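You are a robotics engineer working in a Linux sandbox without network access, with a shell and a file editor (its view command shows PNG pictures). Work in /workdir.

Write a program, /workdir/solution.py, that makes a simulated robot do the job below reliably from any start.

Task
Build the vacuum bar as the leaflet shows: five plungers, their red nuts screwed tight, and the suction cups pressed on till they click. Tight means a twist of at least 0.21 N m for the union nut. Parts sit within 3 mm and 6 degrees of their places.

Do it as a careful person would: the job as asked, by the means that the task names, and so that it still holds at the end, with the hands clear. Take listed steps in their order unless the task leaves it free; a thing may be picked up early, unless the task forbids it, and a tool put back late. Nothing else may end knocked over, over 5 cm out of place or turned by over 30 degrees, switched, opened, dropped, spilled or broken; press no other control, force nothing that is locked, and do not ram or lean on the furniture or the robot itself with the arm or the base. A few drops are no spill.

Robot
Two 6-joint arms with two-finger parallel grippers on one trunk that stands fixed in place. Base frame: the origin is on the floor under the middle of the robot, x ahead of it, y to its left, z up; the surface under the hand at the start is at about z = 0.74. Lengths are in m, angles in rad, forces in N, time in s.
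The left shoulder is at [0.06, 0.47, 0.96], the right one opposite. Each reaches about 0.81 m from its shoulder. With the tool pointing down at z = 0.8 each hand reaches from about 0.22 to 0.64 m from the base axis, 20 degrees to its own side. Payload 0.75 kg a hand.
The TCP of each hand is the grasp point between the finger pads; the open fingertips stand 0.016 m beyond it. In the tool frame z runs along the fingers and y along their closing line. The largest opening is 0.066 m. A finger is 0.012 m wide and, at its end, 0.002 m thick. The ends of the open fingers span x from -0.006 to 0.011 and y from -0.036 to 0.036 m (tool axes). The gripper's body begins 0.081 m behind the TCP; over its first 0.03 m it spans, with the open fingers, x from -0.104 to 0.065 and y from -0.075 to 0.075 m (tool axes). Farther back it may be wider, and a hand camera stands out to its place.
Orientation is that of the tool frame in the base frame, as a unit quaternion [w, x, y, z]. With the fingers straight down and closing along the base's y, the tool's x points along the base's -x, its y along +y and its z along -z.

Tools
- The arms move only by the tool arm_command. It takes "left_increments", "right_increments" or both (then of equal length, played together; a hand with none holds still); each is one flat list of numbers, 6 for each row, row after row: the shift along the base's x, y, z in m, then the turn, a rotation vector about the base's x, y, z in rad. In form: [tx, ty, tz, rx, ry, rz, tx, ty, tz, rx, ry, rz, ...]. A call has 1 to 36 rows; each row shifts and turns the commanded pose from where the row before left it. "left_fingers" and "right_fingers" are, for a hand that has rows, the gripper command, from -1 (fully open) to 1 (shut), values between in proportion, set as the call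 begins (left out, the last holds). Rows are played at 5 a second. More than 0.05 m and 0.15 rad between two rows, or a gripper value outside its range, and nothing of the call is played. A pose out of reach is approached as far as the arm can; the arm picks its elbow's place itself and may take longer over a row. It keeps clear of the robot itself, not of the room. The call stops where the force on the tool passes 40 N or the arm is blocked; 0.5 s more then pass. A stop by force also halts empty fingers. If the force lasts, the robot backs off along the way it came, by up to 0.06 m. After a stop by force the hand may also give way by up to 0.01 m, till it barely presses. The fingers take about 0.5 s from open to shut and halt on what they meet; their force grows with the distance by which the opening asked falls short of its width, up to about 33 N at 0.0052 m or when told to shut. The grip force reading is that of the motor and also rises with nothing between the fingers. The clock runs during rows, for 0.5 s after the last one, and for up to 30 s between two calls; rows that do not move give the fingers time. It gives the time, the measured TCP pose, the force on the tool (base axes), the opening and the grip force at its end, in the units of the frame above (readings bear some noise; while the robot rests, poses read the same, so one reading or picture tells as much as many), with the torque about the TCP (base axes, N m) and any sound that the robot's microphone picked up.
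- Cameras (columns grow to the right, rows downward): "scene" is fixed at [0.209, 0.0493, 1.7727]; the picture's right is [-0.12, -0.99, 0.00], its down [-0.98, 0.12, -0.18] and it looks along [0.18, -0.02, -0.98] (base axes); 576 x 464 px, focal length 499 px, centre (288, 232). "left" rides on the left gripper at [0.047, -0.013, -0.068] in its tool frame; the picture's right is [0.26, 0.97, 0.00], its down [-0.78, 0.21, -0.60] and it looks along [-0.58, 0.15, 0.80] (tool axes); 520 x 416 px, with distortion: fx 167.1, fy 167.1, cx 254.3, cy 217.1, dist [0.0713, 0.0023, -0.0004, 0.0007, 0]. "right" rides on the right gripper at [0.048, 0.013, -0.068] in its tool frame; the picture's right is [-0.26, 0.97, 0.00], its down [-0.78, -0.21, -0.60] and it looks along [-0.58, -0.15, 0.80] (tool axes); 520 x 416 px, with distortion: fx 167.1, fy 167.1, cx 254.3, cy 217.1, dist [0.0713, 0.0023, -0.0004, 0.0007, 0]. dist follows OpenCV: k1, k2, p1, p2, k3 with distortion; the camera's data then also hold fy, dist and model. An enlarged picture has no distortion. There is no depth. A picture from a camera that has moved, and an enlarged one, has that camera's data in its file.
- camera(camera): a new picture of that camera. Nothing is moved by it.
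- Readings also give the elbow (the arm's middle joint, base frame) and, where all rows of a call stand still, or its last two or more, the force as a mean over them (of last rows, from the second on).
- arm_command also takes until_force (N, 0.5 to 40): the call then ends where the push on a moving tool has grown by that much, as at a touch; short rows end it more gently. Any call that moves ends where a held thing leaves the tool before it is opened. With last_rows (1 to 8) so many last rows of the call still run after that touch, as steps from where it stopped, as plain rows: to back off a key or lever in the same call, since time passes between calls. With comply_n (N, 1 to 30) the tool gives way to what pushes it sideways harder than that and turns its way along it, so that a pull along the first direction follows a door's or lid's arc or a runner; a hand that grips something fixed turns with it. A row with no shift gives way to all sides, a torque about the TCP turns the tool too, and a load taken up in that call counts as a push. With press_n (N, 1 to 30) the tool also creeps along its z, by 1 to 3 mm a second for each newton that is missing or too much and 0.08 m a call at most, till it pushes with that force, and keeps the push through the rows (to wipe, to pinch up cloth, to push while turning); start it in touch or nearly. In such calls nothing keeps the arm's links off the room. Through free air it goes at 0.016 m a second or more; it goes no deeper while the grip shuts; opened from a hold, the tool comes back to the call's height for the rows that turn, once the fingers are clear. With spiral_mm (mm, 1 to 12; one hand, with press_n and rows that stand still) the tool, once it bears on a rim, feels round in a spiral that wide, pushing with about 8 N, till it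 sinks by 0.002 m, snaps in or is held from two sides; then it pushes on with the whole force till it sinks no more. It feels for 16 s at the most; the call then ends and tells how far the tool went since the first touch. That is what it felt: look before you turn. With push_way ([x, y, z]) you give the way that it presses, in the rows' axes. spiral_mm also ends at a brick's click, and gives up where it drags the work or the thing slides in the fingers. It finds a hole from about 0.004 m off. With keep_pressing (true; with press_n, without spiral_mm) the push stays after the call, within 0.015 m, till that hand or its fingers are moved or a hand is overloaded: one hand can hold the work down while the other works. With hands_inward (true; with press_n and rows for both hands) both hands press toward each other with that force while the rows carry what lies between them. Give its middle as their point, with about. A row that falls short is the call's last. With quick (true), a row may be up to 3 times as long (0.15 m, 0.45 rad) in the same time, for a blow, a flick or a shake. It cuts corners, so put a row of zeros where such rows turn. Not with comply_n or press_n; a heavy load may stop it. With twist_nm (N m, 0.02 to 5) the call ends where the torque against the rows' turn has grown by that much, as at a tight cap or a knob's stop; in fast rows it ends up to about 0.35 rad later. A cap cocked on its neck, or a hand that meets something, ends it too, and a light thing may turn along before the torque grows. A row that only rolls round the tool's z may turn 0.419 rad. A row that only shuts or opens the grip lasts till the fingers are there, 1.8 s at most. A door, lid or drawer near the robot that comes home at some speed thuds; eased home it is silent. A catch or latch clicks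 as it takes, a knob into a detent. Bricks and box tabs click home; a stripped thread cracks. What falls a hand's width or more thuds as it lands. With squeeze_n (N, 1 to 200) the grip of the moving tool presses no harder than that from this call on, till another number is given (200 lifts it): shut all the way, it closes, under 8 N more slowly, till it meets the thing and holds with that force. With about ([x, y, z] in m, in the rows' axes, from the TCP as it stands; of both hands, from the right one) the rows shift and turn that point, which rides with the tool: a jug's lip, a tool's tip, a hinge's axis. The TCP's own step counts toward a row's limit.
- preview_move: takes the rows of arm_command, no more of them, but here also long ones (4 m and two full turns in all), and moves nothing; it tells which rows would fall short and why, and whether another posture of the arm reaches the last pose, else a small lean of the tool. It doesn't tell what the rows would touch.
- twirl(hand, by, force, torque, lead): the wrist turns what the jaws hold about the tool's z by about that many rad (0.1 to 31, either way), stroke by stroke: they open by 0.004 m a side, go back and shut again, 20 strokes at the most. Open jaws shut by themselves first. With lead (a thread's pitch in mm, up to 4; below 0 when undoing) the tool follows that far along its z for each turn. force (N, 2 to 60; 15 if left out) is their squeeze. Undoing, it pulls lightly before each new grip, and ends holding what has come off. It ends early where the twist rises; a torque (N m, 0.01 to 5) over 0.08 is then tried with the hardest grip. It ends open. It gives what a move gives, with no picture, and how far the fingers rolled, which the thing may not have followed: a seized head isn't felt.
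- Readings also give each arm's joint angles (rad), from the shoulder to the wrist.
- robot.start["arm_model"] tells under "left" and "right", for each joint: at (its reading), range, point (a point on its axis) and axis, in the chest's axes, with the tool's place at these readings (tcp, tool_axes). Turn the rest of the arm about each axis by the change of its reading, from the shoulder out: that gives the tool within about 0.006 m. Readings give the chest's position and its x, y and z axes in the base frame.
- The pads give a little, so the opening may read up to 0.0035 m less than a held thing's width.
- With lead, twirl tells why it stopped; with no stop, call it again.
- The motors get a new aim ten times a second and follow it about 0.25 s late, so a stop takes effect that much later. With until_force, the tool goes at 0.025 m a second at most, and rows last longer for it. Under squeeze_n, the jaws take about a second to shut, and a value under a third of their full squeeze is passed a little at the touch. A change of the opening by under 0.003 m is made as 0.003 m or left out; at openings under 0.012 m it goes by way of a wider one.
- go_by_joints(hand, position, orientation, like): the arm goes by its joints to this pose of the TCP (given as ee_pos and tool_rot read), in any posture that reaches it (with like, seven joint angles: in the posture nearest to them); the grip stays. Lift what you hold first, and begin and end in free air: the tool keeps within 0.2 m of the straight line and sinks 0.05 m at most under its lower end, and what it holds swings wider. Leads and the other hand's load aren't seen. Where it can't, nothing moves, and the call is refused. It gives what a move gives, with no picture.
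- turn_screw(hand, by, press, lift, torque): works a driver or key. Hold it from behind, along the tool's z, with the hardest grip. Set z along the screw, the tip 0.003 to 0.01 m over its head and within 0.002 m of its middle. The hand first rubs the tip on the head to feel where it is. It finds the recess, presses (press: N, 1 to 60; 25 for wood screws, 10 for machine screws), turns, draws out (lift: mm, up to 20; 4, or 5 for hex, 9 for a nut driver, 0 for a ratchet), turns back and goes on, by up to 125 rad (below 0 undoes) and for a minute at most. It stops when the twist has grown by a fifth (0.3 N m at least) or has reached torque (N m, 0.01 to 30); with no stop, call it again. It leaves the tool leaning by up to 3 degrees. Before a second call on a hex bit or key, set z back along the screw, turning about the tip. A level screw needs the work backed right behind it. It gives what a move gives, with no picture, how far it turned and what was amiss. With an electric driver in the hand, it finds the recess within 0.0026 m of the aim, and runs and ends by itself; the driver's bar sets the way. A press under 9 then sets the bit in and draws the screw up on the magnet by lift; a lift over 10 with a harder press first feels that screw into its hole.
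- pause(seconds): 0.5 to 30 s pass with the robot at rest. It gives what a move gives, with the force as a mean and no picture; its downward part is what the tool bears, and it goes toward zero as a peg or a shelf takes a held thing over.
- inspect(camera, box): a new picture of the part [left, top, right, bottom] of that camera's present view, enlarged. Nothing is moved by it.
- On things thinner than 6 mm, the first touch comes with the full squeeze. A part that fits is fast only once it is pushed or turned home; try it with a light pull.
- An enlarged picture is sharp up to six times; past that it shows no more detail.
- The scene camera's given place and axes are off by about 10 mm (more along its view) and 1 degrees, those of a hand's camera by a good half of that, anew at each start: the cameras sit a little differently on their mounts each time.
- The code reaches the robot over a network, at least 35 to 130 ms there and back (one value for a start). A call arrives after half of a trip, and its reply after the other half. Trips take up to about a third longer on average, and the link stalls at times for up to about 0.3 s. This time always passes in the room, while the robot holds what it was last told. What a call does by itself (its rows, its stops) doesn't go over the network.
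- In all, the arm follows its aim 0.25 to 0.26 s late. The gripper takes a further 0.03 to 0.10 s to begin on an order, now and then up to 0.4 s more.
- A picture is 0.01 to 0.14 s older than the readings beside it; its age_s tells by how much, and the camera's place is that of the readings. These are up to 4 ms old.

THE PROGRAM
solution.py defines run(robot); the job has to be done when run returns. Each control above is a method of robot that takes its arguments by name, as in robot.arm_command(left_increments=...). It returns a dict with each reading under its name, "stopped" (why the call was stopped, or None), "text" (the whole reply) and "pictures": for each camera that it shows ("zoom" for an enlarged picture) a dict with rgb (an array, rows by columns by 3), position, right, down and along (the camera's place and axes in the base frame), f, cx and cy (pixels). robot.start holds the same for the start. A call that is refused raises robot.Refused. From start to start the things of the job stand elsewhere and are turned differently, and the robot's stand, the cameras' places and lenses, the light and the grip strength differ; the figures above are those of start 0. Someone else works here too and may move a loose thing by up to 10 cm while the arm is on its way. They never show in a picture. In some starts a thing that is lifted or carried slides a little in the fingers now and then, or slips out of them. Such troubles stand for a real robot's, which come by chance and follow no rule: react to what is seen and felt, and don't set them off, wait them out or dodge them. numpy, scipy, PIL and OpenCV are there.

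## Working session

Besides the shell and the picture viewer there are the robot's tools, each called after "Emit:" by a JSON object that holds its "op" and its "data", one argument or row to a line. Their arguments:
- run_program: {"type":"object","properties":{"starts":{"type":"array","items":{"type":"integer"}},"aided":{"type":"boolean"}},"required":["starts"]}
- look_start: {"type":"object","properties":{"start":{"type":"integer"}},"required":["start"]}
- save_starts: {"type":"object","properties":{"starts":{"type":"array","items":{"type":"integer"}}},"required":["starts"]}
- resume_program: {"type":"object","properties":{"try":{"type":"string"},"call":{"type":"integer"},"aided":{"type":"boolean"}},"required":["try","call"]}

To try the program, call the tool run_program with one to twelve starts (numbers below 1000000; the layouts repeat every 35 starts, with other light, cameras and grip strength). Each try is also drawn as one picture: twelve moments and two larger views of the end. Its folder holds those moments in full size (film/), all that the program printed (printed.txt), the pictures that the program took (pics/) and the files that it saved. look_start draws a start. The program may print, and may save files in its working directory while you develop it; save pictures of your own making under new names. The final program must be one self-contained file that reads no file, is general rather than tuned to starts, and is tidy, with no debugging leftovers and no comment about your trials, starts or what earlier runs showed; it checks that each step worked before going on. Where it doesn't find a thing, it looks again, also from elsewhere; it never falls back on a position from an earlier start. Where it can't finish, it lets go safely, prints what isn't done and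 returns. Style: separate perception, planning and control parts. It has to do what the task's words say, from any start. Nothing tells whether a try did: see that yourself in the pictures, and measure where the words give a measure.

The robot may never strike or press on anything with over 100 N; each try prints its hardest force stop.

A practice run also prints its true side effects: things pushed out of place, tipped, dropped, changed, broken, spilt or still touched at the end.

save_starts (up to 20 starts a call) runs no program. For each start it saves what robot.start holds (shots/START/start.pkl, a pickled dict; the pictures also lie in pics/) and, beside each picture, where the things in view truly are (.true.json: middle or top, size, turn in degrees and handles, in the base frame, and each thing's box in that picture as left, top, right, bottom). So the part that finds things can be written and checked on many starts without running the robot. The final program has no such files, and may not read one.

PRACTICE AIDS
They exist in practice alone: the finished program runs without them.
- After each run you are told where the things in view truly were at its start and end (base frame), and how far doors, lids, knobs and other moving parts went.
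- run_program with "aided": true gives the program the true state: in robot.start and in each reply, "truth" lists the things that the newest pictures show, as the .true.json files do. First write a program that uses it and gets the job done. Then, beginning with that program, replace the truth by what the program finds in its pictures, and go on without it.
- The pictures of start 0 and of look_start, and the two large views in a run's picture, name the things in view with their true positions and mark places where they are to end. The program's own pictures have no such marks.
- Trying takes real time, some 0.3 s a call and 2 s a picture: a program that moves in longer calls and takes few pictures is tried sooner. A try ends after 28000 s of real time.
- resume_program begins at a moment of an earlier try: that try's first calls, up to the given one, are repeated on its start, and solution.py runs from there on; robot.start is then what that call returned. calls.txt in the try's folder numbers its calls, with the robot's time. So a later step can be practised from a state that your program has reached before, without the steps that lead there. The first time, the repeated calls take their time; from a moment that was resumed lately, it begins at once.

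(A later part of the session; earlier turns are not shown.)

```bash
cd /workdir; cat src/k_plan.py
```

```text
# ======================================================================
# Planning: grasps and obstacles
# ======================================================================

HEADROOM = 0.15  # above the table: what the hand and its load keep to on their way
FINGER_ROOM = 16 * MM  # by which the fingers open wider than a part
PINCH = np.array([2.5, 0, 11.5]) * MM  # where the fingers take a part, in the tool's frame


def pointing(azimuth, tilt):
    """The tool's axes with the fingers leaning toward an azimuth and the camera on the low side."""
    return about_z(azimuth) @ about_y(np.pi - tilt)


def grasp_of(shape, lean, pinch=PINCH):
    """A body in the tool's frame whose axis leans by some angle from the fingers'."""
    axis = -np.array([np.sin(lean), 0, np.cos(lean)])
    return Body(shape, pinch - shape.grip_height * axis, axis)


def lean_of(held):
    return float(np.arctan2(-held.axis[0], -held.axis[2]))


def hold_pose(held, target, closing):
    """The tool's pose that has a held body at the target, the fingers closing toward an azimuth."""
    R = axes_of(target.axis, heading(closing)) @ axes_of(held.axis, Y).T
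    return Pose(target.foot - R @ held.foot, R)


def above_table(pose, table_z, gap=0.0):
    """The pose or array of poses, raised where the fingertips would touch the table."""
    tips = np.vstack([finger_corners(gap, side, back=0) for side in (-1, 1)])
    lowest = pose.p[..., 2] + (pose.R[..., 2, :] @ tips.T).min(-1)
    return pose.shifted(np.maximum(table_z + 0.8 * MM - lowest, 0)[..., None] * UP)


class Hold:
    """A way of taking a loose part: the tool's axes if the part points along x, where on its axis, and the opening."""

    def __init__(self, axes, height, gap):
        self.axes, self.height, self.gap = axes, height, gap

    def pose(self, body):
        R = about_z(azimuth_of(body.axis)) @ self.axes
        return Pose(body.point(self.height) - R @ PINCH, R)


def block(xs, ys, zs, spacing):
    """Points that fill a box, given in millimetres."""
    lines = [np.linspace(low, high, int(np.ceil((high - low) / spacing)) + 1) for low, high in (xs, ys, zs)]
    return np.array(list(itertools.product(*lines))) * MM


def hand_points(camera_y):
    return np.vstack([block((-24, 24), (-77, 77), (-105, -81), 12),  # the fingers' rail
                      block((30, 63), (camera_y - 10, camera_y + 10), (-92, -81), 11),  # the camera's bracket
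                      block((42, 60), (camera_y - 10, camera_y + 10), (-68, -68), 10),  # the camera
                      block((-104, -55), (-25, 25), (-140, -92), 13),  # the box opposite
                      block((-30, 30), (-30, 30), (-225, -105), 30)])


HAND_BODY = {"left": hand_points(-13), "right": hand_points(13)}


def finger_points(gap):
    points = np.vstack([block((max(-2 - 0.345 * back, -28), min(8 + 0.204 * back, 28)),
                              (0.09 * back, min(1.6 + 0.432 * back, 30)), (16 - back, 16 - back), 10)
                        for back in (0, 6, 12, 19, 27, 35, 44, 53, 62, 72, 84)]) + gap / 2 * Y
    return np.vstack([points, points * [1, -1, 1]])


class Obstacles:
    """How high things stand on the table, cell by cell."""
    CELL, CORNER, SIZE = 2 * MM, np.array([0.0, -0.66]), (450, 720)
    MARGINS = np.array([2, 4, 6, 8, 12, 16]) * MM
    BARE, UNSEEN = -1, -0.5  # in place of a height
    FLAT_THINGS = 20 * MM  # the height taken for whatever else covers the table
    TRUNK_FRONT, TRUNK_TOP = 0.162, 0.89  # of the robot's own body, with the margin that its arms keep

    def __init__(self, table_z, ground, bodies):
        self.table_z = table_z
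        self.heights = ground.copy()
        ring = circle(12)
        for body in bodies:
            for radius, height in body.shape.rims:
                middle = body.point(height)
                self.raise_to(middle + radius * ring, middle[2] + radius * length(body.axis[:2]) - table_z)
        self.ceilings = [np.maximum(cv2.dilate(self.heights, disc(margin / self.CELL)) + 0.4 * margin,
                                    cv2.dilate(self.heights, disc(0.5 * margin / self.CELL)) + margin)
                         for margin in self.MARGINS]

    @classmethod
    def cells(cls, points):
        """The rows and columns of some points."""
        cells = np.clip(np.round((points[..., :2] - cls.CORNER) / cls.CELL), 0, np.subtract(cls.SIZE, 1)).astype(int)
        return cells[..., 0], cells[..., 1]

    @classmethod
    def grid(cls, z, stride=1):
        places = np.moveaxis(np.mgrid[:cls.SIZE[0]:stride, :cls.SIZE[1]:stride], 0, -1) * cls.CELL + cls.CORNER
        return np.dstack([places, np.full(places.shape[:2], z)])

    @classmethod
    def ground(cls, world):
        """The heights of the bar and of all else that isn't a part."""
        coarse = cls.grid(world.table_z, 2)
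        bare, seen = np.zeros((2, *coarse.shape[:2]), bool)
        for name, angles, gap, mask in world.floor_views:
            camera, lens = world.camera(name, angles), world.arms[name].wide_view
            near = ~bare & (np.linalg.norm(coarse - camera.p, axis=-1) < 0.45)
            bare[near] = share_in(lens, camera, mask, coarse[near][:, None]) > 0
            near &= ~seen
            points = camera.into(coarse[near])
            seen[near] = (lens.contains(lens.project(points)) & ~finger_shadow(world.mount(name), gap)(points)
                          & ~bar_shadow(camera.inverse() @ world.bar_frame())(points))
        seen &= np.cumsum(bare, 0) > 0  # nothing stands short of the table's near edge
        covered, seen = (np.uint8(mask).repeat(2, 0).repeat(2, 1) for mask in (seen & ~bare, seen | bare))
        covered &= cv2.dilate(cv2.erode(covered, disc(18 * MM / cls.CELL)), disc(26 * MM / cls.CELL))
        along, beyond, _ = np.moveaxis(world.bar_frame().into(cls.grid(0)) * [1, -1, 1], -1, 0)
        inward = cv2.distanceTransform(covered, cv2.DIST_L2, 3) * cls.CELL
        leaflet = (beyond > 0.15) * (np.abs(along) < 0.35) * np.clip(2.5 * (inward - 20 * MM), 0, 0.25)
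        heights = np.where(covered, cls.FLAT_THINGS + leaflet * world.bar_known, np.where(seen, cls.BARE, cls.UNSEEN))
        heights[(np.abs(np.abs(along) - 151 * MM) < 16 * MM) & (np.abs(beyond) < 46 * MM)] = cls.FLAT_THINGS
        heights[(np.abs(along) < 185 * MM) & (np.abs(beyond) < 21 * MM)] = BAR_TOP
        heights[cls.grid(0)[..., 0] < cls.TRUNK_FRONT] = cls.TRUNK_TOP - world.table_z
        return heights.astype(np.float32)

    def raise_to(self, outline, height):
        rows, columns = self.cells(outline)
        patch = self.heights[rows.min():rows.max() + 1, columns.min():columns.max() + 1]
        corners = np.int32(np.c_[columns - columns.min(), rows - rows.min()])
        inside = cv2.fillConvexPoly(np.zeros(patch.shape, np.uint8), corners, 1) > 0
        patch[inside] = np.maximum(patch[inside], height)

    def clearance(self, name, poses, gap):
        """The margin by which a hand, in each of an array of poses, clears everything."""
        points = np.vstack([HAND_BODY[name], finger_points(gap)]) @ np.swapaxes(poses.R, -1, -2) + poses.p[:, None]
        cells, levels = self.cells(points), points[..., 2] - self.table_z
        passed = np.sum([np.all(levels > ceiling[cells], 1) for ceiling in self.ceilings], 0)
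        over_table = np.maximum(levels[:, :len(HAND_BODY[name])].min(1) - 5 * MM, 0)
        return np.minimum(np.r_[0, self.MARGINS][passed], over_table)

    def room(self):
        """Each cell's distance from the nearest thing, or from the strip along the table's edge."""
        edge = cv2.dilate(np.uint8(self.heights == self.UNSEEN), disc(25 * MM / self.CELL)) > 0
        return cv2.distanceTransform(np.uint8((self.heights == self.BARE) & ~edge), cv2.DIST_L2, 3) * self.CELL


# ======================================================================
# Planning: which hand takes which part where
# ======================================================================

class Planner:
    """Weighs the ways of holding and carrying things."""
    LEANS = np.arange(-180, 180, 5) * DEG
    CLOSINGS = np.arange(-180, 180, 5) * DEG
    ATTITUDES = np.array([about_z(turn * DEG) @ rot(slant * DEG * X) @ pointing(0, tilt * DEG)
                          for turn in range(0, 360, 10) for slant in range(-20, 21, 10) for tilt in range(-60, 61, 10)])
    REGRASP = 6.0  # the cost of setting a part down on the way
    STRAINED = 40.0  # the cost of a hold that is only just possible
    HOPELESS = 1e3

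    def __init__(self, world):
        self.world = world
        self.mapped, self.heights = None, None
        self.unrest = 0.0  # chance in the costs, so that a way that failed isn't chosen for ever
        self.chance = np.random.default_rng(0)
        self.bar_origin = None  # where the bar was before any nut was turned

    @property
    def ground(self):
        known = len(self.world.floor_views), tuple(np.round(self.world.state[self.world.bar] / [1, 1, 5] / MM))
        if known != self.mapped:
            self.mapped, self.heights = known, Obstacles.ground(self.world)
        return self.heights

    def obstacles(self, without=(), more=()):
        return Obstacles(self.world.table_z, self.ground, self.world.bodies(without) + list(more))

    def route(self, name, start, goal, held):
        """Joint angles that lead from above one pose to above another, over everything between."""
        arm = self.world.arms[name]
        ceiling = self.world.table_z + np.maximum(cv2.dilate(self.ground, disc(8)), HEADROOM)
        load = [held.foot, held.point(held.shape.height)] if held else []
        points = np.vstack([HAND_BODY[name], finger_points(MAX_GAP / 2)] + load)

        def over(pose):
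            outer = pose.out(points)
            return arm.within_reach(pose.shifted(max(np.max(ceiling[Obstacles.cells(outer)] - outer[:, 2]), 0) * UP))

        first, last = arm.angles(over(start)), arm.angles(over(goal))
        path = np.linspace(first, last, int(np.max(np.abs(last - first) / [1, 1, 1, 2, 2, 2]) / 0.068) + 2)
        for angles in itertools.chain(path[1:-1], path[1:-1]):
            angles[:3] = arm.angles(over(arm.pose(angles)))[:3]
        return path

    def closings(self, body):
        return azimuth_of(body.axis) + np.array([-0.5, 0.5]) * np.pi if body.lying else self.CLOSINGS

    def strain(self, name, poses, gap, obstacles, rise, pressing=False):
        """The cost of each of an array of poses. The hand has to be able to rise from there."""
        arm, R = self.world.arms[name], poses.R
        angles = arm.angles(poses)
        readings = angles - self.world.offsets(name)
        span = np.maximum(*(np.linalg.norm(arm.stretch(poses.shifted(step * UP)), axis=-1) for step in (0, rise)))
        tilt = np.arccos(np.clip(-R[..., 2, 2], -1, 1))
        spare = np.minimum(readings - arm.limits[:, 0], arm.limits[:, 1] - readings + [0, 0.08, 0, 0, 0, 0]).min(-1)
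        aloft = arm.angles(poses.shifted(np.maximum(self.world.table_z + HEADROOM - poses.p[..., 2:], 0) * UP))
        spare = np.minimum(spare, arm.limits[4, 1] - (aloft - self.world.offsets(name))[..., 4])
        roll, bend = np.abs(readings[..., 3]), readings[..., 4]
        excess = np.max([(tilt - 52 * DEG) / (14 * DEG), (span - arm.reach) / (5 * MM), (0.2 - span) / 0.02,
                         (0.35 - bend) / 0.12, (roll - 1.9) / 0.4, (0.12 - spare) / 0.03], 0)  # 1 at the very limit
        usable, clearance = excess < 1, np.zeros(tilt.shape)
        clearance[usable] = obstacles.clearance(name, Pose(poses.p[usable], R[usable]), gap)
        cost = (((tilt / (28 * DEG)) ** 2 * np.where(R[..., 2, 0] > 0, 2, 1) + 0.5 * roll ** 2) * (1 + pressing)
                + 0.025 * readings[..., 5] ** 4 + 5 * np.maximum(0.7 - bend, 0) ** 2
                + np.maximum(1 + (span - arm.reach) / 0.025, 0) ** 2
                + 8 * (1 - clearance / Obstacles.MARGINS[-1]) ** 2
                + self.STRAINED * ((excess > 0) * (1 + excess) + (clearance < 3 * MM)))
        return np.where(clearance > 0, cost, np.inf)

    def costs(self, name, body, obstacles, rise, leans=LEANS, pinch=PINCH):
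        """The cost of holding a body by its waist, by lean and closing direction."""
        shape = body.shape
        outer = np.array([axes_of(body.axis, heading(closing)) for closing in self.closings(body)])
        inner = np.array([axes_of(grasp_of(shape, lean).axis, Y).T for lean in leans])
        R = outer @ inner[:, None]
        poses = Pose(body.point(shape.grip_height) - R @ pinch, R)
        pressing = shape is CUP and body.foot[2] > self.world.table_z + BAR_TOP
        return (self.strain(name, poses, shape.grip_width + FINGER_ROOM, obstacles, rise, pressing)
                + self.unrest * self.chance.random(len(leans))[:, None])

    def task(self, target):
        """For a loose part, a part to be fitted or a resting body: the body, its obstacles and the rise."""
        if isinstance(target, Body):
            return target, self.obstacles(), 0.04
        if isinstance(target, Part):
            return self.world.body(target), self.obstacles([target], target.snags), 0.04
        return self.world.body(target), self.obstacles([target.stack]), target.stack.shape.height - target.level + 0.015

    def table(self, body, obstacles, rise):
        """The least cost of holding a body, by hand and lean."""
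        return np.array([self.costs(name, body, obstacles, rise).min(1) for name in HANDS])

    def closing(self, name, target, lean):
        """The best closing direction for a hand that holds the target at a lean."""
        body, obstacles, rise = self.task(target)
        costs = self.costs(name, body, obstacles, rise, [lean])[0]
        if np.isinf(costs.min()):
            raise Mishap(f"the {name} hand has no room for the {body.shape.name}")
        return self.closings(body)[costs.argmin()]

    def hold(self, name, part, lean):
        """How a hand takes a loose part: by its waist at a lean, or, if that is None, in any way."""
        body, shape = self.world.body(part), part.shape
        if lean is None:
            cost, hold = self.odd_hold(name, part)
            if np.isinf(cost):
                raise Mishap(f"the {name} hand has no room for the {shape.name}")
            return hold
        R = hold_pose(grasp_of(shape, lean), body, self.closing(name, part, lean)).R
        return Hold(about_z(-azimuth_of(body.axis)) @ R, shape.grip_height, shape.grip_width + FINGER_ROOM)

    def odd_hold(self, name, part):
        """The easiest hold that will lift a part, be it slanting, askew, off its waist or by its ends: (cost, hold)."""
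        (body, obstacles, rise), shape = self.task(part), part.shape
        skew = np.arcsin(np.abs(self.ATTITUDES[..., 1] @ about_z(-azimuth_of(body.axis)) @ body.axis) * 0.9999) / DEG
        heights = [shape.grip_height] + [28 * MM, 8 * MM] * (shape is PLUNGER)
        ways = [(height, shape.grip_width + 11 * MM, skew / 7) for height in heights]  # with the opening and its risk
        if body.lying:
            ways += [(height, shape.grip_width + 19 * MM, skew / 14) for height in heights[:2]]
            ways += [(shape.height / 2, min(shape.height + 12 * MM, MAX_GAP), 1.5 + (90 - skew) / 8)]
        best = np.inf, None
        for height, gap, risk in ways:
            holds = Hold(self.ATTITUDES, height, gap)
            poses = above_table(holds.pose(body), self.world.table_z, gap)
            shallow = (poses.p - holds.pose(body).p)[:, 2] / (1.2 * MM)
            sound = np.flatnonzero((risk < 3) & (shallow < 3))
            costs = self.strain(name, Pose(poses.p[sound], poses.R[sound]), gap, obstacles, rise)
            costs += (risk ** 2 + shallow ** 2)[sound] + self.unrest * self.chance.random(len(sound))
            if costs.min(initial=np.inf) < best[0]:
                best = costs.min(), Hold(self.ATTITUDES[sound[costs.argmin()]], height, gap)
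        return best

    def spots(self, obstacles):
        """Some free places on the table: for both hands, and for each."""
        room, places = obstacles.room(), Obstacles.grid(self.world.table_z)
        far = np.array([np.linalg.norm((places - arm.shoulder)[..., :2], axis=-1) for arm in self.world.arms.values()])
        spots = []
        for distances in (far.max(0), far[0], far[1]):
            merit = np.where(room > 30 * MM, 2 * np.minimum(room, 0.06) - np.abs(distances - 0.42), -np.inf)
            for _ in range(4):
                if np.isfinite(merit.max()):
                    spots.append(places[np.unravel_index(merit.argmax(), merit.shape)])
                    merit[np.linalg.norm(places - spots[-1], axis=-1) < 0.06] = -np.inf
        return np.reshape(spots, (-1, 3))

    def rests(self, shape, obstacles, upright):
        """Some bodies, upright or in any pose, as which a part could be set down."""
        axes, half = [UP] if upright else shape.ends + shape.sides(12), shape.height / 2
        return [Body(shape, spot + shape.level(axis, half) * UP - half * axis, axis)
                for spot in self.spots(obstacles) for axis in axes]

    def put_away(self, name, held, pose, gap):
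        """The easiest pose for leaving what a hand holds on the table, if it can be just as that lies in it now."""
        obstacles, shape, axis = self.obstacles(), held.shape, pose.R @ held.axis
        attitudes = np.array([rot_between(axis, shape.levelled(axis)) @ pose.R, pointing(0, 0)])
        R, half = about_z(self.CLOSINGS)[:, None] @ attitudes, shape.height / 2
        places = (self.spots(obstacles)[:, None, None] + shape.level(R @ held.axis, half)[..., None] * UP
                  - R @ held.point(half))
        poses = Pose(places, np.broadcast_to(R, places.shape + (3,)))
        costs = np.minimum(self.strain(name, poses, gap, obstacles, 0.04), self.HOPELESS) + [0, 2 * self.STRAINED]
        best = np.unravel_index((costs + self.unrest * self.chance.random(costs.shape)).argmin(), costs.shape)
        return Pose(poses.p[best], poses.R[best])

    def rescue(self, shape):
        """Like next_move, for a fallen part that is hard to take by its waist: any hold will do, and any free place."""
        for part in self.world.parts(shape):
            usual = self.table(*self.task(part)).min()
            if np.isinf(usual) or usual > self.STRAINED and not self.world.body(part).upright:
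                costs = [self.odd_hold(name, part)[0] for name in HANDS]
                if min(costs) < usual - self.REGRASP:
                    return HANDS[np.argmin(costs)], None, part, None
        return None

    def next_move(self, shape, stacks):
        """What to carry next: (hand's name, lean, part, the fitting it becomes or the body it rests as), or None."""
        parts, obstacles = self.world.parts(shape), self.obstacles()
        fittings = [stack.bearing(shape) for stack in stacks]
        rests = self.rests(shape, obstacles, all(self.world.body(part).upright for part in parts))
        targets = fittings + rests
        sources = np.array([self.table(*self.task(part)) for part in parts])
        tables = np.array([self.table(*self.task(fitting)) for fitting in fittings]
                          + [self.table(body, obstacles, 0.04) for body in rests])
        steps = np.array([(table + tables).min((1, 2)) for table in tables[len(fittings):]]).reshape(-1, len(targets))
        onward = np.full((len(targets), len(fittings)), np.inf)  # from each target on to each socket
        np.fill_diagonal(onward, 0)
        for _ in range(3):
            onward[len(fittings):] = self.REGRASP + (steps[..., None] + onward).min(1)
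        ways = (sources[:, None] + tables).min((2, 3))[..., None] + onward  # by part, first target and socket
        totals = np.minimum(ways.min(1), self.HOPELESS)
        pairs = [pair for pair in zip(*linear_sum_assignment(totals)) if totals[pair] < self.HOPELESS]
        if not pairs:
            return None
        part, socket = max(pairs, key=lambda pair: tables[pair[1]].min() - 0.3 * sources[pair[0]].min())
        target = ways[part, :, socket].argmin()
        hand, lean = np.unravel_index((sources[part] + tables[target]).argmin(), tables[target].shape)
        return HANDS[hand], self.LEANS[lean], parts[part], targets[target]

    def regrasp(self, fitting):
        """How to take hold of a part that isn't home on its socket: (hand's name, lean)."""
        costs = self.table(*self.task(fitting)) + self.table(*self.task(fitting.stack.bearing(fitting.shape)))
        hand, lean = np.unravel_index(costs.argmin(), costs.shape)
        return HANDS[hand], self.LEANS[lean]

    def early_move(self):
        """Like next_move, for a part that the things on the bar would later put out of reach. None if there is none."""
        world = self.world
        finished = [world.body(stack.bearing(shape)) for stack in world.stacks for shape in ORDER]
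        for part in world.parts(NUT) + world.parts(CUP):
            body = world.body(part)
            later = self.table(body, self.obstacles([part], finished), 0.04).min()
            if later < self.REGRASP:
                continue
            now, obstacles = self.table(*self.task(part)), self.obstacles(more=finished)
            rests = self.rests(part.shape, obstacles, body.upright)
            ways = np.array([now + self.table(rest, obstacles, 0.04) for rest in rests])
            if rests and ways.min() < later - 1:
                rest, hand, lean = np.unravel_index(ways.argmin(), ways.shape)
                return HANDS[hand], self.LEANS[lean], part, rests[rest]
        return None

    def strokes(self, nut):
        """How to screw a nut down: (hand's name, grasp, the first and last closing direction of a stroke)."""
        body, obstacles = self.world.body(nut.stack.bearing(NUT)), self.obstacles([nut.stack])
        best = 0, None
        for name, lean in itertools.product(HANDS, np.arange(0, 61, 5) * DEG):
            pinch = PINCH if lean else PINCH * [0.3, 1, 1]
            costs = self.costs(name, body, obstacles, 0.02, [lean], pinch)[0]
            for usable, worth in ((costs < self.STRAINED, 1), (np.isfinite(costs), 0.2)):
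                for last in np.flatnonzero(usable & ~np.roll(usable, 1)):
                    arc = (np.roll(usable, -last).argmin() - 1) * (self.CLOSINGS[1] - self.CLOSINGS[0])
                    merit = worth * (arc - 30 * DEG) * (1 - lean / (100 * DEG))
                    if merit > best[0]:
                        best = merit, (name, grasp_of(NUT, lean, pinch), self.CLOSINGS[last] + np.array([arc, 0]))
        if best[1] is None:
            raise Mishap("no hand can turn the nut")
        return best[1]

    def push_on(self, nut):
        """The force to keep on a nut in a stroke: down till its thread has caught, then against the bar's creeping."""
        place = self.world.bar_frame().p * [1, 1, 0]
        if self.bar_origin is None:
            self.bar_origin = place
        if nut.level > NUT.home + 2.8 * MM:
            return -2 * UP
        return 5 * (self.bar_origin - place) / max(length(self.bar_origin - place), 10 * MM)
```

```bash
cd /workdir; cat src/m_control.py src/z_job.py
```

```text
# ======================================================================
# Control: one arm
# ======================================================================

class Hand:
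    """Moves one arm. The poses that it takes and tells are true ones, as the world has them.

    The soft joints trail the pose that they are told, the aim: they sag under the arm's weight,
    and friction holds each one back till the aim leads it by a certain angle. The hand allows for both.
    """
    SAG = np.array([0, -2.7, -1.6, -5.2, -3.9, 0]) * 1e-3  # radians for each N m of load
    FRICTION = np.array([1.9, 16, 4.8, 1.5, 2.8, 1.4]) * 1e-3  # the lead at which a joint follows
    ROWS_PER_CALL = 36

    def __init__(self, robot, world, name):
        self.robot, self.world, self.name = robot, world, name
        self.arm = world.arms[name]
        self.reply = robot.start
        self.held = None  # the body in the fingers, in the tool's frame
        self.guess_aim()

    # ---- readings

    def reading(self, key):
        return np.array(self.reply[f"{self.name}_{key}"])

    @property
    def angles(self):
        return self.reading("joint angles")[Arm.JOINTS] * self.arm.mirror

    @property
    def motors(self):
        """The joint readings, less their rounding as far as the camera has shown it."""
        return self.angles + self.world.rounding(self.name)

    @property
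    def gap(self):
        return float(self.reading("finger_gap"))

    @property
    def pose(self):
        return self.world.tool(self.name, self.angles)

    @property
    def camera(self):
        return self.world.camera(self.name, self.angles)

    @property
    def twist(self):
        """The torque with which the fingers turn something clockwise about the upright."""
        fingers = self.pose.R[:, 2]
        return float(self.reading("wrist_torque") @ fingers / fingers[2])

    def heard(self, *sounds):
        return any(sound in str(self.reply.get("heard", "")) for sound in sounds)

    def miss(self, pose, point=PINCH):
        """How far to the side a point of the tool is from where a pose would have it."""
        return length((pose.out(point) - self.pose.out(point))[:2])

    # ---- the aim

    def aim_for(self, motors):
        """The aim that brings the motors to some angles."""
        return self.arm.within_reach(self.arm.pose(motors + self.SAG * self.arm.load(motors) + self.lead), 4 * MM)

    def guess_aim(self):
        """At the start and after a stop, the robot aims so as to stay where it is."""
        self.lead = self.FRICTION * [0, 0.5, 0, 0, 0, 0]
        self.aim = self.aim_for(self.angles)
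        self.doubt = 4.0  # the variance of the aim, as a multiple of that of a move's outcome
        self.moved_freely = False

    def learn(self):
        """After a move through free air, corrects the idea of the aim by where the motors have got to."""
        if self.moved_freely:
            gain = self.doubt / (self.doubt + 1)
            self.aim, self.doubt = self.aim.toward(self.aim_for(self.motors), gain), gain
        self.moved_freely = False

    def command(self, rows, gap=None, **options):
        options[f"{self.name}_increments"] = [float(value) for value in np.ravel(rows)]
        if gap is not None:
            options[f"{self.name}_fingers"] = float(np.clip(1 - 2 * gap / MAX_GAP, -1, 1))
        before, self.reply = self.angles, self.robot.arm_command(**options)
        self.world.note_move(self.name, self.angles - before)

    def send(self, rows, **options):
        """Plays rows. False if they ended early: at the twist that was asked for, or for want of reach."""
        rows = np.round(rows, 4)
        for first in range(0, len(rows), self.ROWS_PER_CALL):
            self.command(rows[first:first + self.ROWS_PER_CALL], **options)
            stopped = self.reply["stopped"]
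            if stopped or "out of reach" in self.reply["text"]:
                self.guess_aim()
                if stopped and "torque grew" not in stopped:
                    raise Mishap(f"the {self.name} arm stopped: {stopped}")
                return False
        for row in rows:
            self.aim = Pose(self.aim.p + row[:3], rot(row[3:]) @ self.aim.R)
        return True

    # ---- moves

    def grip(self, gap, rest=3, **options):
        self.learn()
        self.send(np.zeros((rest, 6)), gap=gap, **options)

    def roll(self, angle, **options):
        """Turns the tool about its own axis, by the last joint alone."""
        self.learn()
        count = int(abs(angle) / 0.41) + 1
        return self.send([np.r_[0, 0, 0, self.aim.R[:, 2] * angle / count]] * count, **options)

    def play(self, path, rest=0, push=None, **options):
        """Follows a path of true joint angles. With a push (newtons, downward or a vector) it is to touch something."""
        self.learn()
        steps = [self.motors] + [angles - self.world.bias(self.name, angles) for angles in path]
        strain = self.arm.strain(steps[-1], push if np.ndim(push) else -(push or 0) * UP)
        aim, rows = self.aim, []
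        for before, after in zip(steps, steps[1:]):
            self.lead = np.clip(self.lead + 8 * (after - before) + strain, -self.FRICTION, self.FRICTION)
            last, aim = aim, self.aim_for(after + strain)
            step = last.step_to(aim)
            count = int(max(length(step[:3]) / 0.049, length(step[3:]) / 0.149)) + 1
            rows += [step / count] * count
        self.doubt += 0.1 + min(length(steps[-1] - steps[0]), 0.6)
        done = self.send(rows + [np.zeros(6)] * rest, **options)
        self.moved_freely = done and push is None
        return done

    def relax(self, push=0):
        """Takes the load off the joints, where they are, but for a push."""
        self.learn()
        self.lead = np.zeros(6)
        self.play([self.world.true_angles(self.name, self.angles)], push=push)

    def line(self, start, goal, pace=0.03):
        """Joint angles along a straight way, at most `pace` apart, and closer toward the end."""
        step = start.step_to(goal)
        count = int(1.5 * max(length(step[:3]) / pace, length(step[3:]) / 0.11)) + 1
        shares = np.sin(np.linspace(0, np.pi / 2, count + 1)[1:])
        return [self.arm.angles(self.arm.within_reach(start.toward(goal, share))) for share in shares]

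    def move(self, pose, pace=0.03, **options):
        """Goes straight up or down to a pose, making up for any small miss to the side at the outset."""
        start = pose.shifted((self.pose.p[2] - pose.p[2]) * UP)
        return self.play(self.line(start, pose, pace), **options)

    def swivel(self, centre, angle, **options):
        """Turns the tool clockwise about the upright through a point."""
        start = self.pose
        turns = np.linspace(0, -angle, int(abs(angle) / 0.125) + 2)[1:]
        return self.play([self.arm.angles(start.turned(turn * UP, centre)) for turn in turns], **options)

    def settle(self, pose, tolerance):
        """Goes to a pose that is near, in up to three goes."""
        for _ in range(3):
            if self.miss(pose) < tolerance and abs(self.pose.p[2] - pose.p[2]) < 1.5 * tolerance:
                break
            self.move(pose, 0.01)


# ======================================================================
# The job
# ======================================================================

class Job:
    """Follows the leaflet: all plungers, then all nuts, then all cups."""
    # (x, y, azimuth, tilt, distance) for either hand: the first ones for the survey, the others for searching
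    VIEWS = [(0.53, 0.1, 0, 25, 0.32), (0.36, 0.1, -30, 10, 0.25), (0.62, 0.12, -35, 30, 0.27),
             (0.6, 0.33, -60, 25, 0.25), (0.38, 0.35, 30, 10, 0.25)]
    SEARCH_VIEWS = [(0.55, 0.5, 0, 10, 0.24), (0.42, 0.5, -70, 15, 0.24), (0.28, 0.28, -50, 0, 0.24),
                    (0.45, 0.25, 60, 0, 0.24), (0.3, 0.0, -90, 15, 0.24), (0.5, -0.05, -50, 35, 0.26),
                    (0.68, 0.25, -20, 30, 0.26), (0.5, 0.42, 80, 10, 0.24)]
    MISHAPS_ALLOWED = 30

    def __init__(self, robot):
        self.world = World({name: Arm(robot.start, name) for name in HANDS})
        self.planner = Planner(self.world)
        self.workers = {name: Worker(robot, self.world, self.planner, name) for name in HANDS}
        self.setbacks = Mishap, robot.Refused
        self.survey = list(itertools.product(HANDS, self.VIEWS))  # the views that are still to be taken
        self.target = None  # the fitting that the part in hand is to become
        self.lost = dict.fromkeys(ORDER, 0)  # how many parts the last search didn't find; they are sought again last

    def use(self, name):
        """The worker of that name, with the other one out of its way."""
        for worker in self.workers.values():
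            if worker.name != name:
                worker.park()
        return self.workers[name]

    def search(self, found):
        """Looks from one place after another, the nearest first, till a test is passed."""
        for worker in sorted(self.workers.values(), key=lambda worker: worker.parked):
            views = [worker.view_pose(*view) for view in self.VIEWS + self.SEARCH_VIEWS]
            if not worker.parked and not found():
                worker.eye.scan()
            while views and not found():
                nearest = np.argmin([length(view.p - worker.hand.pose.p) for view in views])
                self.use(worker.name).look_from(views.pop(nearest))
        return found()

    def look_at(self, part):
        """Looks down on a loose part with the nearer hand."""
        point = self.world.body(part).foot
        worker = self.use(HANDS[int(point[1] < 0)])
        outward = (point - worker.hand.arm.shoulder) * [1, worker.side, 0]
        tilt = np.interp(length(outward), [0.4, 0.7], [0, 35])
        worker.look_from(worker.view_pose(point[0], worker.side * point[1], azimuth_of(outward) / DEG, tilt, 0.22))
        worker.confirm(part)

    def step(self):
        """Does the next thing that is to be done. False if nothing is left."""
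        world = self.world
        if self.survey:
            name, view = self.survey.pop(0)
            self.use(name).look_from(self.workers[name].view_pose(*view))
            return True
        if not self.search(lambda: world.bar_sure) and not world.bar_known:
            raise Unfinished("the bar isn't to be seen")
        for stack in world.stacks:
            if stack.parts and not stack.parts[-1].fast:
                self.secure(stack.parts[-1])
                return True
        for shape in ORDER:
            stacks = [stack for stack in world.stacks if stack.wanted is shape]
            if stacks:
                self.carry(shape, stacks)
                return True
        return False

    def secure(self, fitting):
        """Brings home a part that is on its stack."""
        if fitting.shape is NUT and fitting.level < Worker.ON_THREAD:
            name, grasp, closings = self.planner.strokes(fitting)
            self.use(name).tighten(fitting, grasp, closings)
        else:
            name, lean = self.planner.regrasp(fitting)
            self.use(name).refit(fitting, lean)

    def carry(self, shape, stacks):
        world, planner = self.world, self.planner
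        self.search(lambda: world.parts(shape) and world.missing(shape) <= self.lost[shape])
        self.lost[shape] = world.missing(shape)
        if not world.parts(shape):
            raise Unfinished(f"a {shape.name} isn't to be seen")
        bare = not any(stack.parts for stack in world.stacks)
        move = planner.rescue(shape) or bare and planner.early_move() or planner.next_move(shape, stacks)
        if not move:
            for part in world.parts(shape):
                self.look_at(part)
            raise Mishap(f"no {shape.name} can be brought to a free socket")
        name, lean, part, target = move
        worker = self.use(name)
        worker.pick(part, lean)
        if isinstance(target, Fitting):
            self.target = target
            worker.fit(target.stack)
        else:
            worker.set_down(target)
        self.target = None

    def recover(self):
        """Gets both hands clear and empty."""
        for worker in self.workers.values():
            worker.get_clear()
            if worker.hand.held:
                worker.set_down()
            elif self.target and self.target.stack.wanted is self.target.shape and not worker.parked:
                worker.look_on(self.target.stack)
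        self.target, self.world.bar_sure = None, False

    def build(self):
        """Works till all is done, getting over mishaps on the way."""
        mishaps, troubled = 0, False
        while True:
            try:
                if troubled:
                    self.recover()
                troubled = False
                if not self.step():
                    return
                self.planner.unrest /= 2
            except self.setbacks as mishap:
                mishaps, troubled = mishaps + 1, True
                if mishaps > self.MISHAPS_ALLOWED:
                    raise Unfinished(mishap) from mishap
                print("Going on after:", mishap)
                self.planner.unrest += 1

    def finish(self):
        """Sets down whatever is still held, and draws both hands back."""
        for _ in range(3):
            with contextlib.suppress(*self.setbacks):
                self.recover()
                for worker in self.workers.values():
                    worker.park()
                return

    def outcome(self):
        """What is done and what isn't, in words."""
        good = [part.shape for stack in self.world.stacks for part in stack.parts if part.fast and part.tilt < 6 * DEG]
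        lacking = [len(self.world.stacks) - good.count(shape) for shape in ORDER]
        if any(lacking):
            return "Not done: {} plungers aren't in, {} nuts aren't tight, {} cups aren't on straight.".format(*lacking)
        return "Done: all plungers are in, their nuts tight and their cups on."


def run(robot):
    job = Job(robot)
    try:
        job.build()
    except Unfinished as reason:
        print("Giving up:", reason)
    job.finish()
    print(job.outcome())
```

```bash
cd /workdir; cat src/p_skills.py
```

```text
# ======================================================================
# Control: the skills of one hand
# ======================================================================

class Worker:
    """One hand with its camera. Each skill checks its outcome, and raises Mishap if it failed."""
    FREE_TURN = 18.4  # radians: a little less than a nut turns before it bears on its seat
    ON_THREAD = NUT.home + 9 * MM  # a nut above this level is caught on the plunger
    SNUG, TIGHT = 0.15, 0.38  # N m as read, which includes the joint's friction
    CUP_SQUEEZE = 12  # newtons, which leave a cup nearly round
    ON_TIP = CUP.home + 6.3 * MM  # the level at which a cup rests on a plunger before it is pressed
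    CUP_ON = CUP.home + 2.5 * MM  # a cup below this level has snapped on

    def __init__(self, robot, world, planner, name):
        self.world, self.planner, self.name = world, planner, name
        self.hand = Hand(robot, world, name)
        self.eye = Eye(robot, world, self.hand)
        self.side = self.hand.arm.side
        self.parked = False

    # ---- getting about

    def travel(self, goal, down=True, **options):
        """Goes up, across, and then, unless told not to, down to a pose."""
        hand, start = self.hand, self.hand.pose
        self.parked = False
        step = start.step_to(goal)
        if down and length(step[:2]) < 0.02 and length(step[3:]) < 0.1:
            hand.move(goal, **options)
            return
        route = self.planner.route(self.name, start, goal, hand.held)
        path = hand.line(start, hand.arm.pose(route[0])) + list(route[1:])
        hand.play(path + hand.line(hand.arm.pose(route[-1]), goal) * down, rest=1, **options)

    def rise(self):
        self.travel(self.hand.pose, down=False)

    def park(self):
        if not self.parked:
            self.travel(Pose([0.3, self.side * 0.52, 1.05], pointing(0, 0.2)))
            self.parked = True

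    def view_pose(self, x, y, azimuth, tilt, distance):
        """The pose that points at a spot of the table; y and the azimuth count toward the hand's own side."""
        R = pointing(self.side * azimuth * DEG, tilt * DEG)
        return self.hand.arm.within_reach(Pose([x, self.side * y, TABLE_Z] - distance * R[:, 2], R))

    def look_from(self, pose):
        self.travel(pose)
        if not self.eye.calibrated:
            self.eye.calibrate()
        self.eye.scan()

    # ---- taking and setting down

    def confirm(self, part):
        """Measures a loose part if it should show, and forgets it if it isn't there."""
        if part in self.world.loose and self.eye.shows(part) and not self.eye.sight(part):
            self.world.loose.remove(part)
        if part not in self.world.loose:
            raise Mishap(f"a {part.shape.name} isn't where it was")

    def seize(self, thing, by_waist=True):
        """Shuts the fingers on a thing that is between them."""
        hand, shape = self.hand, thing.shape
        least, most = shape.grip_width + np.array([-10, 2]) * MM if by_waist else (5 * MM, hand.gap - 2 * MM)
        hand.grip(0, rest=6 if shape is CUP else 3, squeeze_n=self.CUP_SQUEEZE if shape is CUP else 200)
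        if not least < hand.gap < most:
            self.world.unsettle(thing, 10 * MM)
            raise Mishap(f"the fingers missed a {shape.name}")

    def feel_down(self, pose, part):
        """Takes a short step down toward a part. If the fingers are held up, it notes where."""
        hand = self.hand
        for push in (None, 3):
            in_reach = hand.move(pose, 0.01, push=push)
            if hand.pose.p[2] < pose.p[2] + 5 * MM:
                return
            if not in_reach:
                raise Mishap(f"a {part.shape.name} is out of reach")
            hand.moved_freely = False
        tips = hand.pose.out([finger_corners(hand.gap, side, back=0).mean(0) for side in (-1, 1)])
        part.snags += [Body(SNAG, tip - SNAG.height * UP) for tip in tips]
        raise Mishap("something is in the fingers' way")

    def pick(self, part, lean):
        """Lifts a loose part: by its waist at a lean, or, if that is None, in any way."""
        world, hand = self.world, self.hand

        def goal(height=0.0):
            return above_table(hold.pose(world.body(part)), world.table_z, hold.gap).shifted(height * UP)

        hold = self.planner.hold(self.name, part, lean)
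        self.travel(goal(), down=False, gap=hold.gap)
        self.eye.scan()
        self.confirm(part)
        hold = self.planner.hold(self.name, part, lean)
        self.travel(goal(18 * MM), gap=hold.gap)
        self.confirm(part)
        for height in (8 * MM, 0):
            self.feel_down(goal(height), part)
        hand.settle(goal(), 2 * MM)
        self.seize(part, by_waist=lean is not None)
        hand.held = world.body(part).seen_from(hand.pose)
        world.loose.remove(part)
        self.rise()
        self.check_held()

    def holding(self):
        return self.hand.held is not None and self.hand.gap > 5 * MM

    def check_grip(self):
        if not self.holding():
            raise Mishap(f"a {self.hand.held.shape.name} slipped out")

    def check_held(self):
        self.check_grip()
        self.eye.sight_held()

    def release(self):
        """Takes the load off the arm, and opens the fingers."""
        hand = self.hand
        hand.relax()
        hand.grip(min(hand.gap + FINGER_ROOM + 2 * MM, MAX_GAP), squeeze_n=200)
        hand.held = None

    def set_down(self, rest=None):
        """Leaves the held part on the table: as a given body, or else in the easiest way."""
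        world, hand = self.world, self.hand

        def goal(height):
            pose = hold_pose(hand.held, rest, closing) if rest else easiest
            return above_table(pose, world.table_z, hand.gap).shifted(height * UP)

        if rest:
            closing = self.planner.closing(self.name, rest, lean_of(hand.held))
        else:
            easiest = self.planner.put_away(self.name, hand.held, hand.pose, hand.gap + FINGER_ROOM)
        self.travel(goal(15 * MM))
        self.check_held()
        hand.move(goal(-1.5 * MM), 4 * MM, push=0)
        if hand.pose.p[2] > goal(8 * MM).p[2]:
            raise Mishap(f"a {hand.held.shape.name} couldn't be brought down to the table")
        left = hand.held.placed_by(hand.pose)
        self.release()
        part = world.add_part(left, 3 * MM)
        self.rise()
        self.confirm(part)

    # ---- fitting

    def level(self, stack):
        """How high the held part's foot is above the bar."""
        return self.hand.pose.out(self.hand.held.foot)[2] - self.world.body(stack).foot[2]

    def fitting_pose(self, stack, closing, level):
        """The pose that has the held part on a stack's axis, its foot at a level."""
        held = self.hand.held
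        return hold_pose(held, self.world.body(stack.bearing(held.shape, level)), closing)

    def line_up(self, stack, goal):
        """Brings the held part down to just above a stack, correcting by what the camera sees. False if it is off."""
        top, seen = stack.shape.height, False
        for height in (13 * MM, 4 * MM):
            self.hand.move(goal(top + height), 0.01)
            self.check_grip()
            seen |= self.eye.sight_both(stack)
        if not seen:
            raise Mishap("lost sight of the socket")
        return self.hand.miss(goal(top), self.hand.held.foot) < 2.5 * MM

    def fit(self, stack):
        """Puts the held part on a stack."""
        fitting = stack.bearing(self.hand.held.shape)
        for _ in range(2):
            closing = self.planner.closing(self.name, fitting, lean_of(self.hand.held))
            goal = functools.partial(self.fitting_pose, stack, closing)
            self.travel(goal(stack.shape.height + 45 * MM))
            self.check_grip()
            if self.eye.sight_both(stack):
                break
            self.eye.scan()
        else:
            raise Mishap("the bar isn't where it was")
        lower = {PLUNGER: self.lower_plunger, NUT: self.lower_nut, CUP: self.lower_cup}[fitting.shape]
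        for _ in range(6):
            if self.line_up(stack, goal):
                entered = lower(fitting, goal)
                self.world.unsettle(stack, 1 * MM)
                if entered:
                    self.leave(fitting)
                    return
        raise Mishap(f"a {fitting.shape.name} wouldn't go on")

    def leave(self, fitting):
        """Lets go of a part on its stack, and looks how it sits."""
        self.check_grip()
        fitting.stack.parts.append(fitting)
        self.hand.held = None
        if fitting.shape is CUP:
            self.straighten(fitting)
        self.release()
        self.check_top(fitting.stack)
        self.rise()

    def sink(self, stack, goal, level, slack):
        """Lowers the held part to a level, with a light push if it lags. False if it is caught on the way."""
        for push in (0, 2):
            self.hand.move(goal(level), slack, push=push)
            if self.level(stack) < level + slack:
                return True
        return False

    def lower_plunger(self, fitting, goal):
        stack = fitting.stack
        return self.sink(stack, goal, SOCKET.height - 8 * MM, 3.5 * MM) and self.sink(stack, goal, PLUNGER.home, 4 * MM)

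    def lower_nut(self, fitting, goal):
        """Passes the plunger's tip, centres the nut once more for the sleeve, and goes on down to the thread."""
        stack, top = fitting.stack, fitting.stack.shape.height
        if not self.sink(stack, goal, top - 13.5 * MM, 3.5 * MM):
            return False
        self.eye.sight_both(stack)
        fitting.level = NUT.home + 4.5 * MM
        return self.sink(stack, goal, top - 26 * MM, 3.5 * MM) and self.sink(stack, goal, fitting.level, 4 * MM)

    def lower_cup(self, fitting, goal):
        """Sets the cup on the plunger's tip, stands it upright there, and presses it home."""
        hand = self.hand
        hand.move(goal(self.ON_TIP - 1.5 * MM), 2 * MM, push=0)
        hand.move(goal(self.ON_TIP), rest=1, push=3, gap=0, squeeze_n=200)
        if self.stand_cup(fitting.stack) and self.press_cup(fitting.stack):
            return True
        hand.relax()
        hand.grip(0, squeeze_n=self.CUP_SQUEEZE)
        return False

    def cup_on_tip(self, stack):
        """Looks whether the held cup's foot is round the plunger's tip, or else right over it."""
        self.check_grip()
        self.eye.sight_both(stack)
        aside = self.hand.pose.out(self.hand.held.foot) - self.world.body(stack).foot
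        return length(aside[:2]) < (2.5 if aside[2] < stack.shape.height - MM else 1.1) * MM

    def turn_upright(self, cup, push):
        """Turns the hand about the foot of a cup that is between its fingers, so as to stand the cup upright."""
        hand = self.hand
        hand.play([hand.arm.angles(hand.pose.turned(rotvec(rot_between(cup.axis, UP)), cup.foot))], push=push)

    def stand_cup(self, stack):
        """Gets the held cup to stand upright on the plunger's tip. False if it is beside the tip or on its end."""
        for _ in range(4):
            if not self.cup_on_tip(stack):
                return False
            cup = self.hand.held.placed_by(self.hand.pose)
            if angle_between(cup.axis, UP) < 3 * DEG:
                break
            self.turn_upright(cup, push=4)
        return True

    def press_cup(self, stack):
        """Pushes straight down, harder step by step, till the cup snaps home."""
        hand = self.hand
        home = hand.pose.shifted((CUP.home - self.level(stack)) * UP)
        for force in range(6, 28, 3):
            with contextlib.suppress(Mishap):
                hand.move(home, push=force)
            if hand.heard("snap", "click"):
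                hand.move(home, push=0)
                return True
            if hand.reply["stopped"] or hand.miss(home) > 4 * MM or self.level(stack) < CUP.home - 4 * MM:
                break
        hand.relax()
        return self.cup_on_tip(stack) and self.level(stack) < self.CUP_ON

    def straighten(self, cup):
        """Stands a gripped cup upright: once it is on, it keeps any lean that the fingers give it."""
        cup.straightenings += 1
        for _ in range(3):
            if not self.eye.sight_top(cup.stack, self.ON_TIP) or cup.tilt < 2 * DEG:
                break
            self.turn_upright(self.world.body(cup), push=0)

    def sight_top(self, stack):
        """Looks at the part that tops a stack, and notes whether it is home. False if it isn't seen."""
        top = stack.parts[-1]
        if top.shape is PLUNGER:
            top.fast = self.eye.sight(stack)
            return top.fast
        if not self.eye.sight_top(stack, self.ON_THREAD if top.turned else PLUNGER.height):
            return False
        if top.shape is CUP:
            top.fast = top.level < self.CUP_ON and top.tilt < (4, 4, 4, 5, 5, 90)[min(top.straightenings, 5)] * DEG
        return True

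    def check_top(self, stack):
        """Makes sure of the part that tops a stack. If the stack shows without it, it is struck out."""
        for again in (False, True):
            if again:
                self.hand.move(self.hand.pose.shifted(45 * MM * UP))
                self.eye.scan()
            if self.sight_top(stack):
                return
        top = stack.parts.pop()
        if top.turned or top.fast or not self.eye.sight(stack):
            stack.parts.append(top)
        raise Mishap(f"a {top.shape.name} isn't seen on its socket")

    def refit(self, fitting, lean):
        """Takes hold of a part that doesn't sit right on its stack, and fits it again."""
        hand, stack, shape = self.hand, fitting.stack, fitting.shape

        def goal(height=0.0):
            return hold_pose(grasp_of(shape, lean), self.world.body(fitting), closing).shifted(height * UP)

        closing = self.planner.closing(self.name, fitting, lean)
        self.travel(goal(12 * MM), gap=shape.grip_width + FINGER_ROOM)
        self.check_top(stack)
        if fitting.fast or shape is NUT and fitting.level < self.ON_THREAD:
            return
        hand.settle(goal(), 1.5 * MM)
        self.seize(fitting)
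        hand.held = self.world.body(stack.parts.pop()).seen_from(hand.pose)
        if shape is CUP and fitting.level < self.CUP_ON:
            hand.grip(0, rest=2, squeeze_n=200)
            self.leave(fitting)
        elif shape is CUP and self.lower_cup(fitting, functools.partial(self.fitting_pose, stack, closing)):
            self.leave(fitting)
        else:
            self.fit(stack)

    # ---- screwing

    def tighten(self, nut, grasp, closings):
        """Screws a nut down, stroke by stroke, till it is tight."""
        hand, stack, gap = self.hand, nut.stack, NUT.grip_width + FINGER_ROOM - 2 * MM
        (first, last), upright = closings, abs(lean_of(grasp)) < DEG

        def goal(closing):
            return hold_pose(grasp, self.world.body(nut), closing)

        self.travel(goal(first).shifted(12 * MM * UP), gap=gap)
        while not nut.fast:
            self.check_top(stack)
            if nut.level > self.ON_THREAD or nut.turned > 2 * self.FREE_TURN:
                nut.turned = 0.0
                raise Mishap("a nut doesn't go down its thread")
            hand.settle(goal(first), 1.5 * MM)
            self.seize(nut)
            nut.fast = self.stroke(nut, first - last, upright)
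            hand.relax()
            hand.grip(gap)
            self.world.unsettle(stack, 2 * MM)
            self.check_top(stack)
            if not nut.fast:
                closing = (first + last) / 2 + wrap(azimuth_of(hand.pose.R[:, 1]) - (first + last) / 2)
                hand.settle(goal(closing), 2.5 * MM)
                self.turn(nut, closing - first, upright)
        nut.level = NUT.home
        self.rise()

    def turn(self, nut, angle, upright, push=None):
        """Turns the hand clockwise about a nut, which it grips if there is a push. False if the twist stopped it."""
        if upright:
            return self.hand.roll(angle, **({"twist_nm": 0.4} if push is not None and angle > 0.5 else {}))
        return self.hand.swivel(self.world.body(nut).foot, angle, push=push)

    def stroke(self, nut, arc, upright):
        """Turns the gripped nut by up to an arc: briskly while it is free, then step by step. True once it is tight.

        It is tight when the twist is high, or when the fingers at their hardest grip are forced apart by its corners.
        A leaning hand feels the twist less well, and so has to feel more of it.
        """
        hand, push = self.hand, self.planner.push_on(nut)
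        hand.relax(push)
        twist, start, narrowest, sliding_off = 0.0, hand.pose, hand.gap, hand.gap - 2 * MM
        while arc > 0.03 and hand.gap > sliding_off and (upright or hand.miss(start) < 6 * MM):
            small = (0.07 if twist > self.SNUG else 0.3) if upright else 0.15
            step = min(max(self.FREE_TURN - nut.turned, small), arc)
            if not self.turn(nut, step, upright, push):
                nut.turned = max(nut.turned, self.FREE_TURN)
                return False
            arc, nut.turned = arc - step, nut.turned + step
            felt, twist, narrowest = (twist + hand.twist) / 2, hand.twist, min(narrowest, hand.gap)
            slipping = hand.gap > narrowest + 0.45 * MM
            if nut.turned > self.FREE_TURN and (slipping or felt > self.TIGHT + 0.15 * (not upright)):
                return True
        return False

    # ---- after a mishap

    def get_clear(self):
        """Lets go of anything that is fixed, and lifts the hand."""
        if not self.holding():
            self.hand.held = None
            if self.hand.gap < NUT.grip_width + 3 * MM and not self.parked:
                self.release()
        if not self.parked:
            self.rise()

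    def look_on(self, stack):
        """Looks whether a lost part has fallen on a stack."""
        if stack.wanted and self.eye.shows(stack):
            stack.parts.append(stack.bearing(stack.wanted))
            if not self.sight_top(stack):
                stack.parts.pop()
```

```bash
cd /workdir; for d in runs/019_start*; do echo -n "$d $(wc -l < $d/calls.txt) "; tail -1 $d/calls.txt | cut -c1-80; done; for d in runs/020_start52 runs/020_start54; do echo -n "$d $(wc -l < $d/calls.txt) "; tail -1 $d/calls.txt | cut -c1-80; done; df -h /workdir | tail -1; du -sh runs; cat lint.py | head -40; cat an_end.py
```

```text
runs/019_start10 879 879 1209.9 s arm_command
runs/019_start11 958 958 1261.2 s arm_command
runs/019_start12 822 822 1153.5 s arm_command
runs/019_start13 1045 1045 1390.4 s arm_command
runs/019_start14 736 736 1011.0 s arm_command
runs/019_start15 1085 1085 1452.0 s arm_command
runs/019_start16 869 869 1200.6 s arm_command
runs/019_start2 1438 1438 1950.0 s arm_command
runs/019_start5 802 802 1124.3 s arm_command
runs/019_start6 1028 1028 1388.7 s arm_command
runs/019_start7 968 968 1334.4 s arm_command
runs/019_start8 989 989 1442.2 s arm_command
runs/020_start52 847 847 1206.6 s arm_command
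runs/020_start54 1108 1108 1610.2 s arm_command
/dev/vda        252G   24G   58G  30% /
22G	runs
import ast, builtins, sys, glob, re
src=''.join(open(f).read() for f in sorted(glob.glob('/workdir/src/[a-z]_*.py')))
import symtable
t=symtable.symtable(src,'s','exec'); top={s.get_name() for s in t.get_symbols() if s.is_assigned() or s.is_imported() or s.is_namespace()}
def walk(t):
    for s in t.get_symbols():
        if s.is_global() and s.is_referenced() and s.get_name() not in top and not hasattr(builtins,s.get_name()): print('undefined',s.get_name(),'in',t.get_name())
        if t.get_type()=='function' and s.is_local() and not s.is_referenced() and not s.is_parameter() and s.get_name()[0]!='_' and not any(s.get_name() in c.get_identifiers() for c in t.get_children()): print('unused local',s.get_name(),t.get_name())
    for c in t.get_children(): walk(c)
walk(t)
tree=ast.parse(src)
defs=set(); 
for n in ast.walk(tree):
    if isinstance(n,(ast.FunctionDef,ast.ClassDef)): defs.add(n.name)
    if isinstance(n,ast.Attribute) and isinstance(n.ctx,ast.Store): defs.add(n.attr)
    if isinstance(n,ast.ClassDef):
        for b in n.body:
            if isinstance(b,ast.Assign):
                for x in ast.walk(b):
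                    if isinstance(x,ast.Name) and isinstance(x.ctx,ast.Store): defs.add(x.id)
for d in sorted(defs|top):
    if len(re.findall(r'\b%s\b'%d,src))<2 and not d.startswith('__'): print('never used',d)
import numpy as np, cv2, itertools, functools, copy
from scipy.spatial.transform import Rotation
known=set().union(*[dir(x) for x in (np,np.ndarray,cv2,list,dict,str,itertools,functools,copy,Rotation,np.linalg,np.random,np.random.default_rng(0),set)])
for n in ast.walk(tree):
    if isinstance(n,ast.Attribute) and n.attr not in defs and n.attr not in known: print('attr?',n.attr,n.lineno)
for i,l in enumerate(src.split('\n'),1):
    if len(l)>120: print('long',i,len(l),l[:60])
# true end state of cups (last seen tilt, z), nuts past angle
from rep import *
for run in sys.argv[1:]:
    L,_=logof(run); last={}; bars=[]
    for i,(n,k,r) in enumerate(L):
        if not r.get('pictures'): continue
        for t in r.get('truth') or []:
            if t['name']=='vacuum bar': bar=t; bars.append((i,t['centre'],t['yaw']))
        for t in r.get('truth') or []:
            if t['name'] in('suction cup','union nut','spring plunger') and t['centre'][2]>.8:
                a=np.radians(bar['yaw']%180); u=np.array([np.cos(a),np.sin(a)]); d=np.subtract(t['centre'],bar['centre'])[:2]; n=round(d@u/.07)
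                if np.linalg.norm(d-n*.07*u)<.01: last[t['name'],n]=t
    print(run[4:],*[n[:3]+' '+','.join('%d/%d'%(last[n,k]['tilt'],round(last[n,k]['centre'][2]*1000)%100) if (n,k) in last else '--' for k in range(-2,3)) for n in ('suction cup','union nut','spring plunger')],'bar %.0f'%(1000*np.linalg.norm(np.subtract(bars[-1][1],bars[0][1]))))
```

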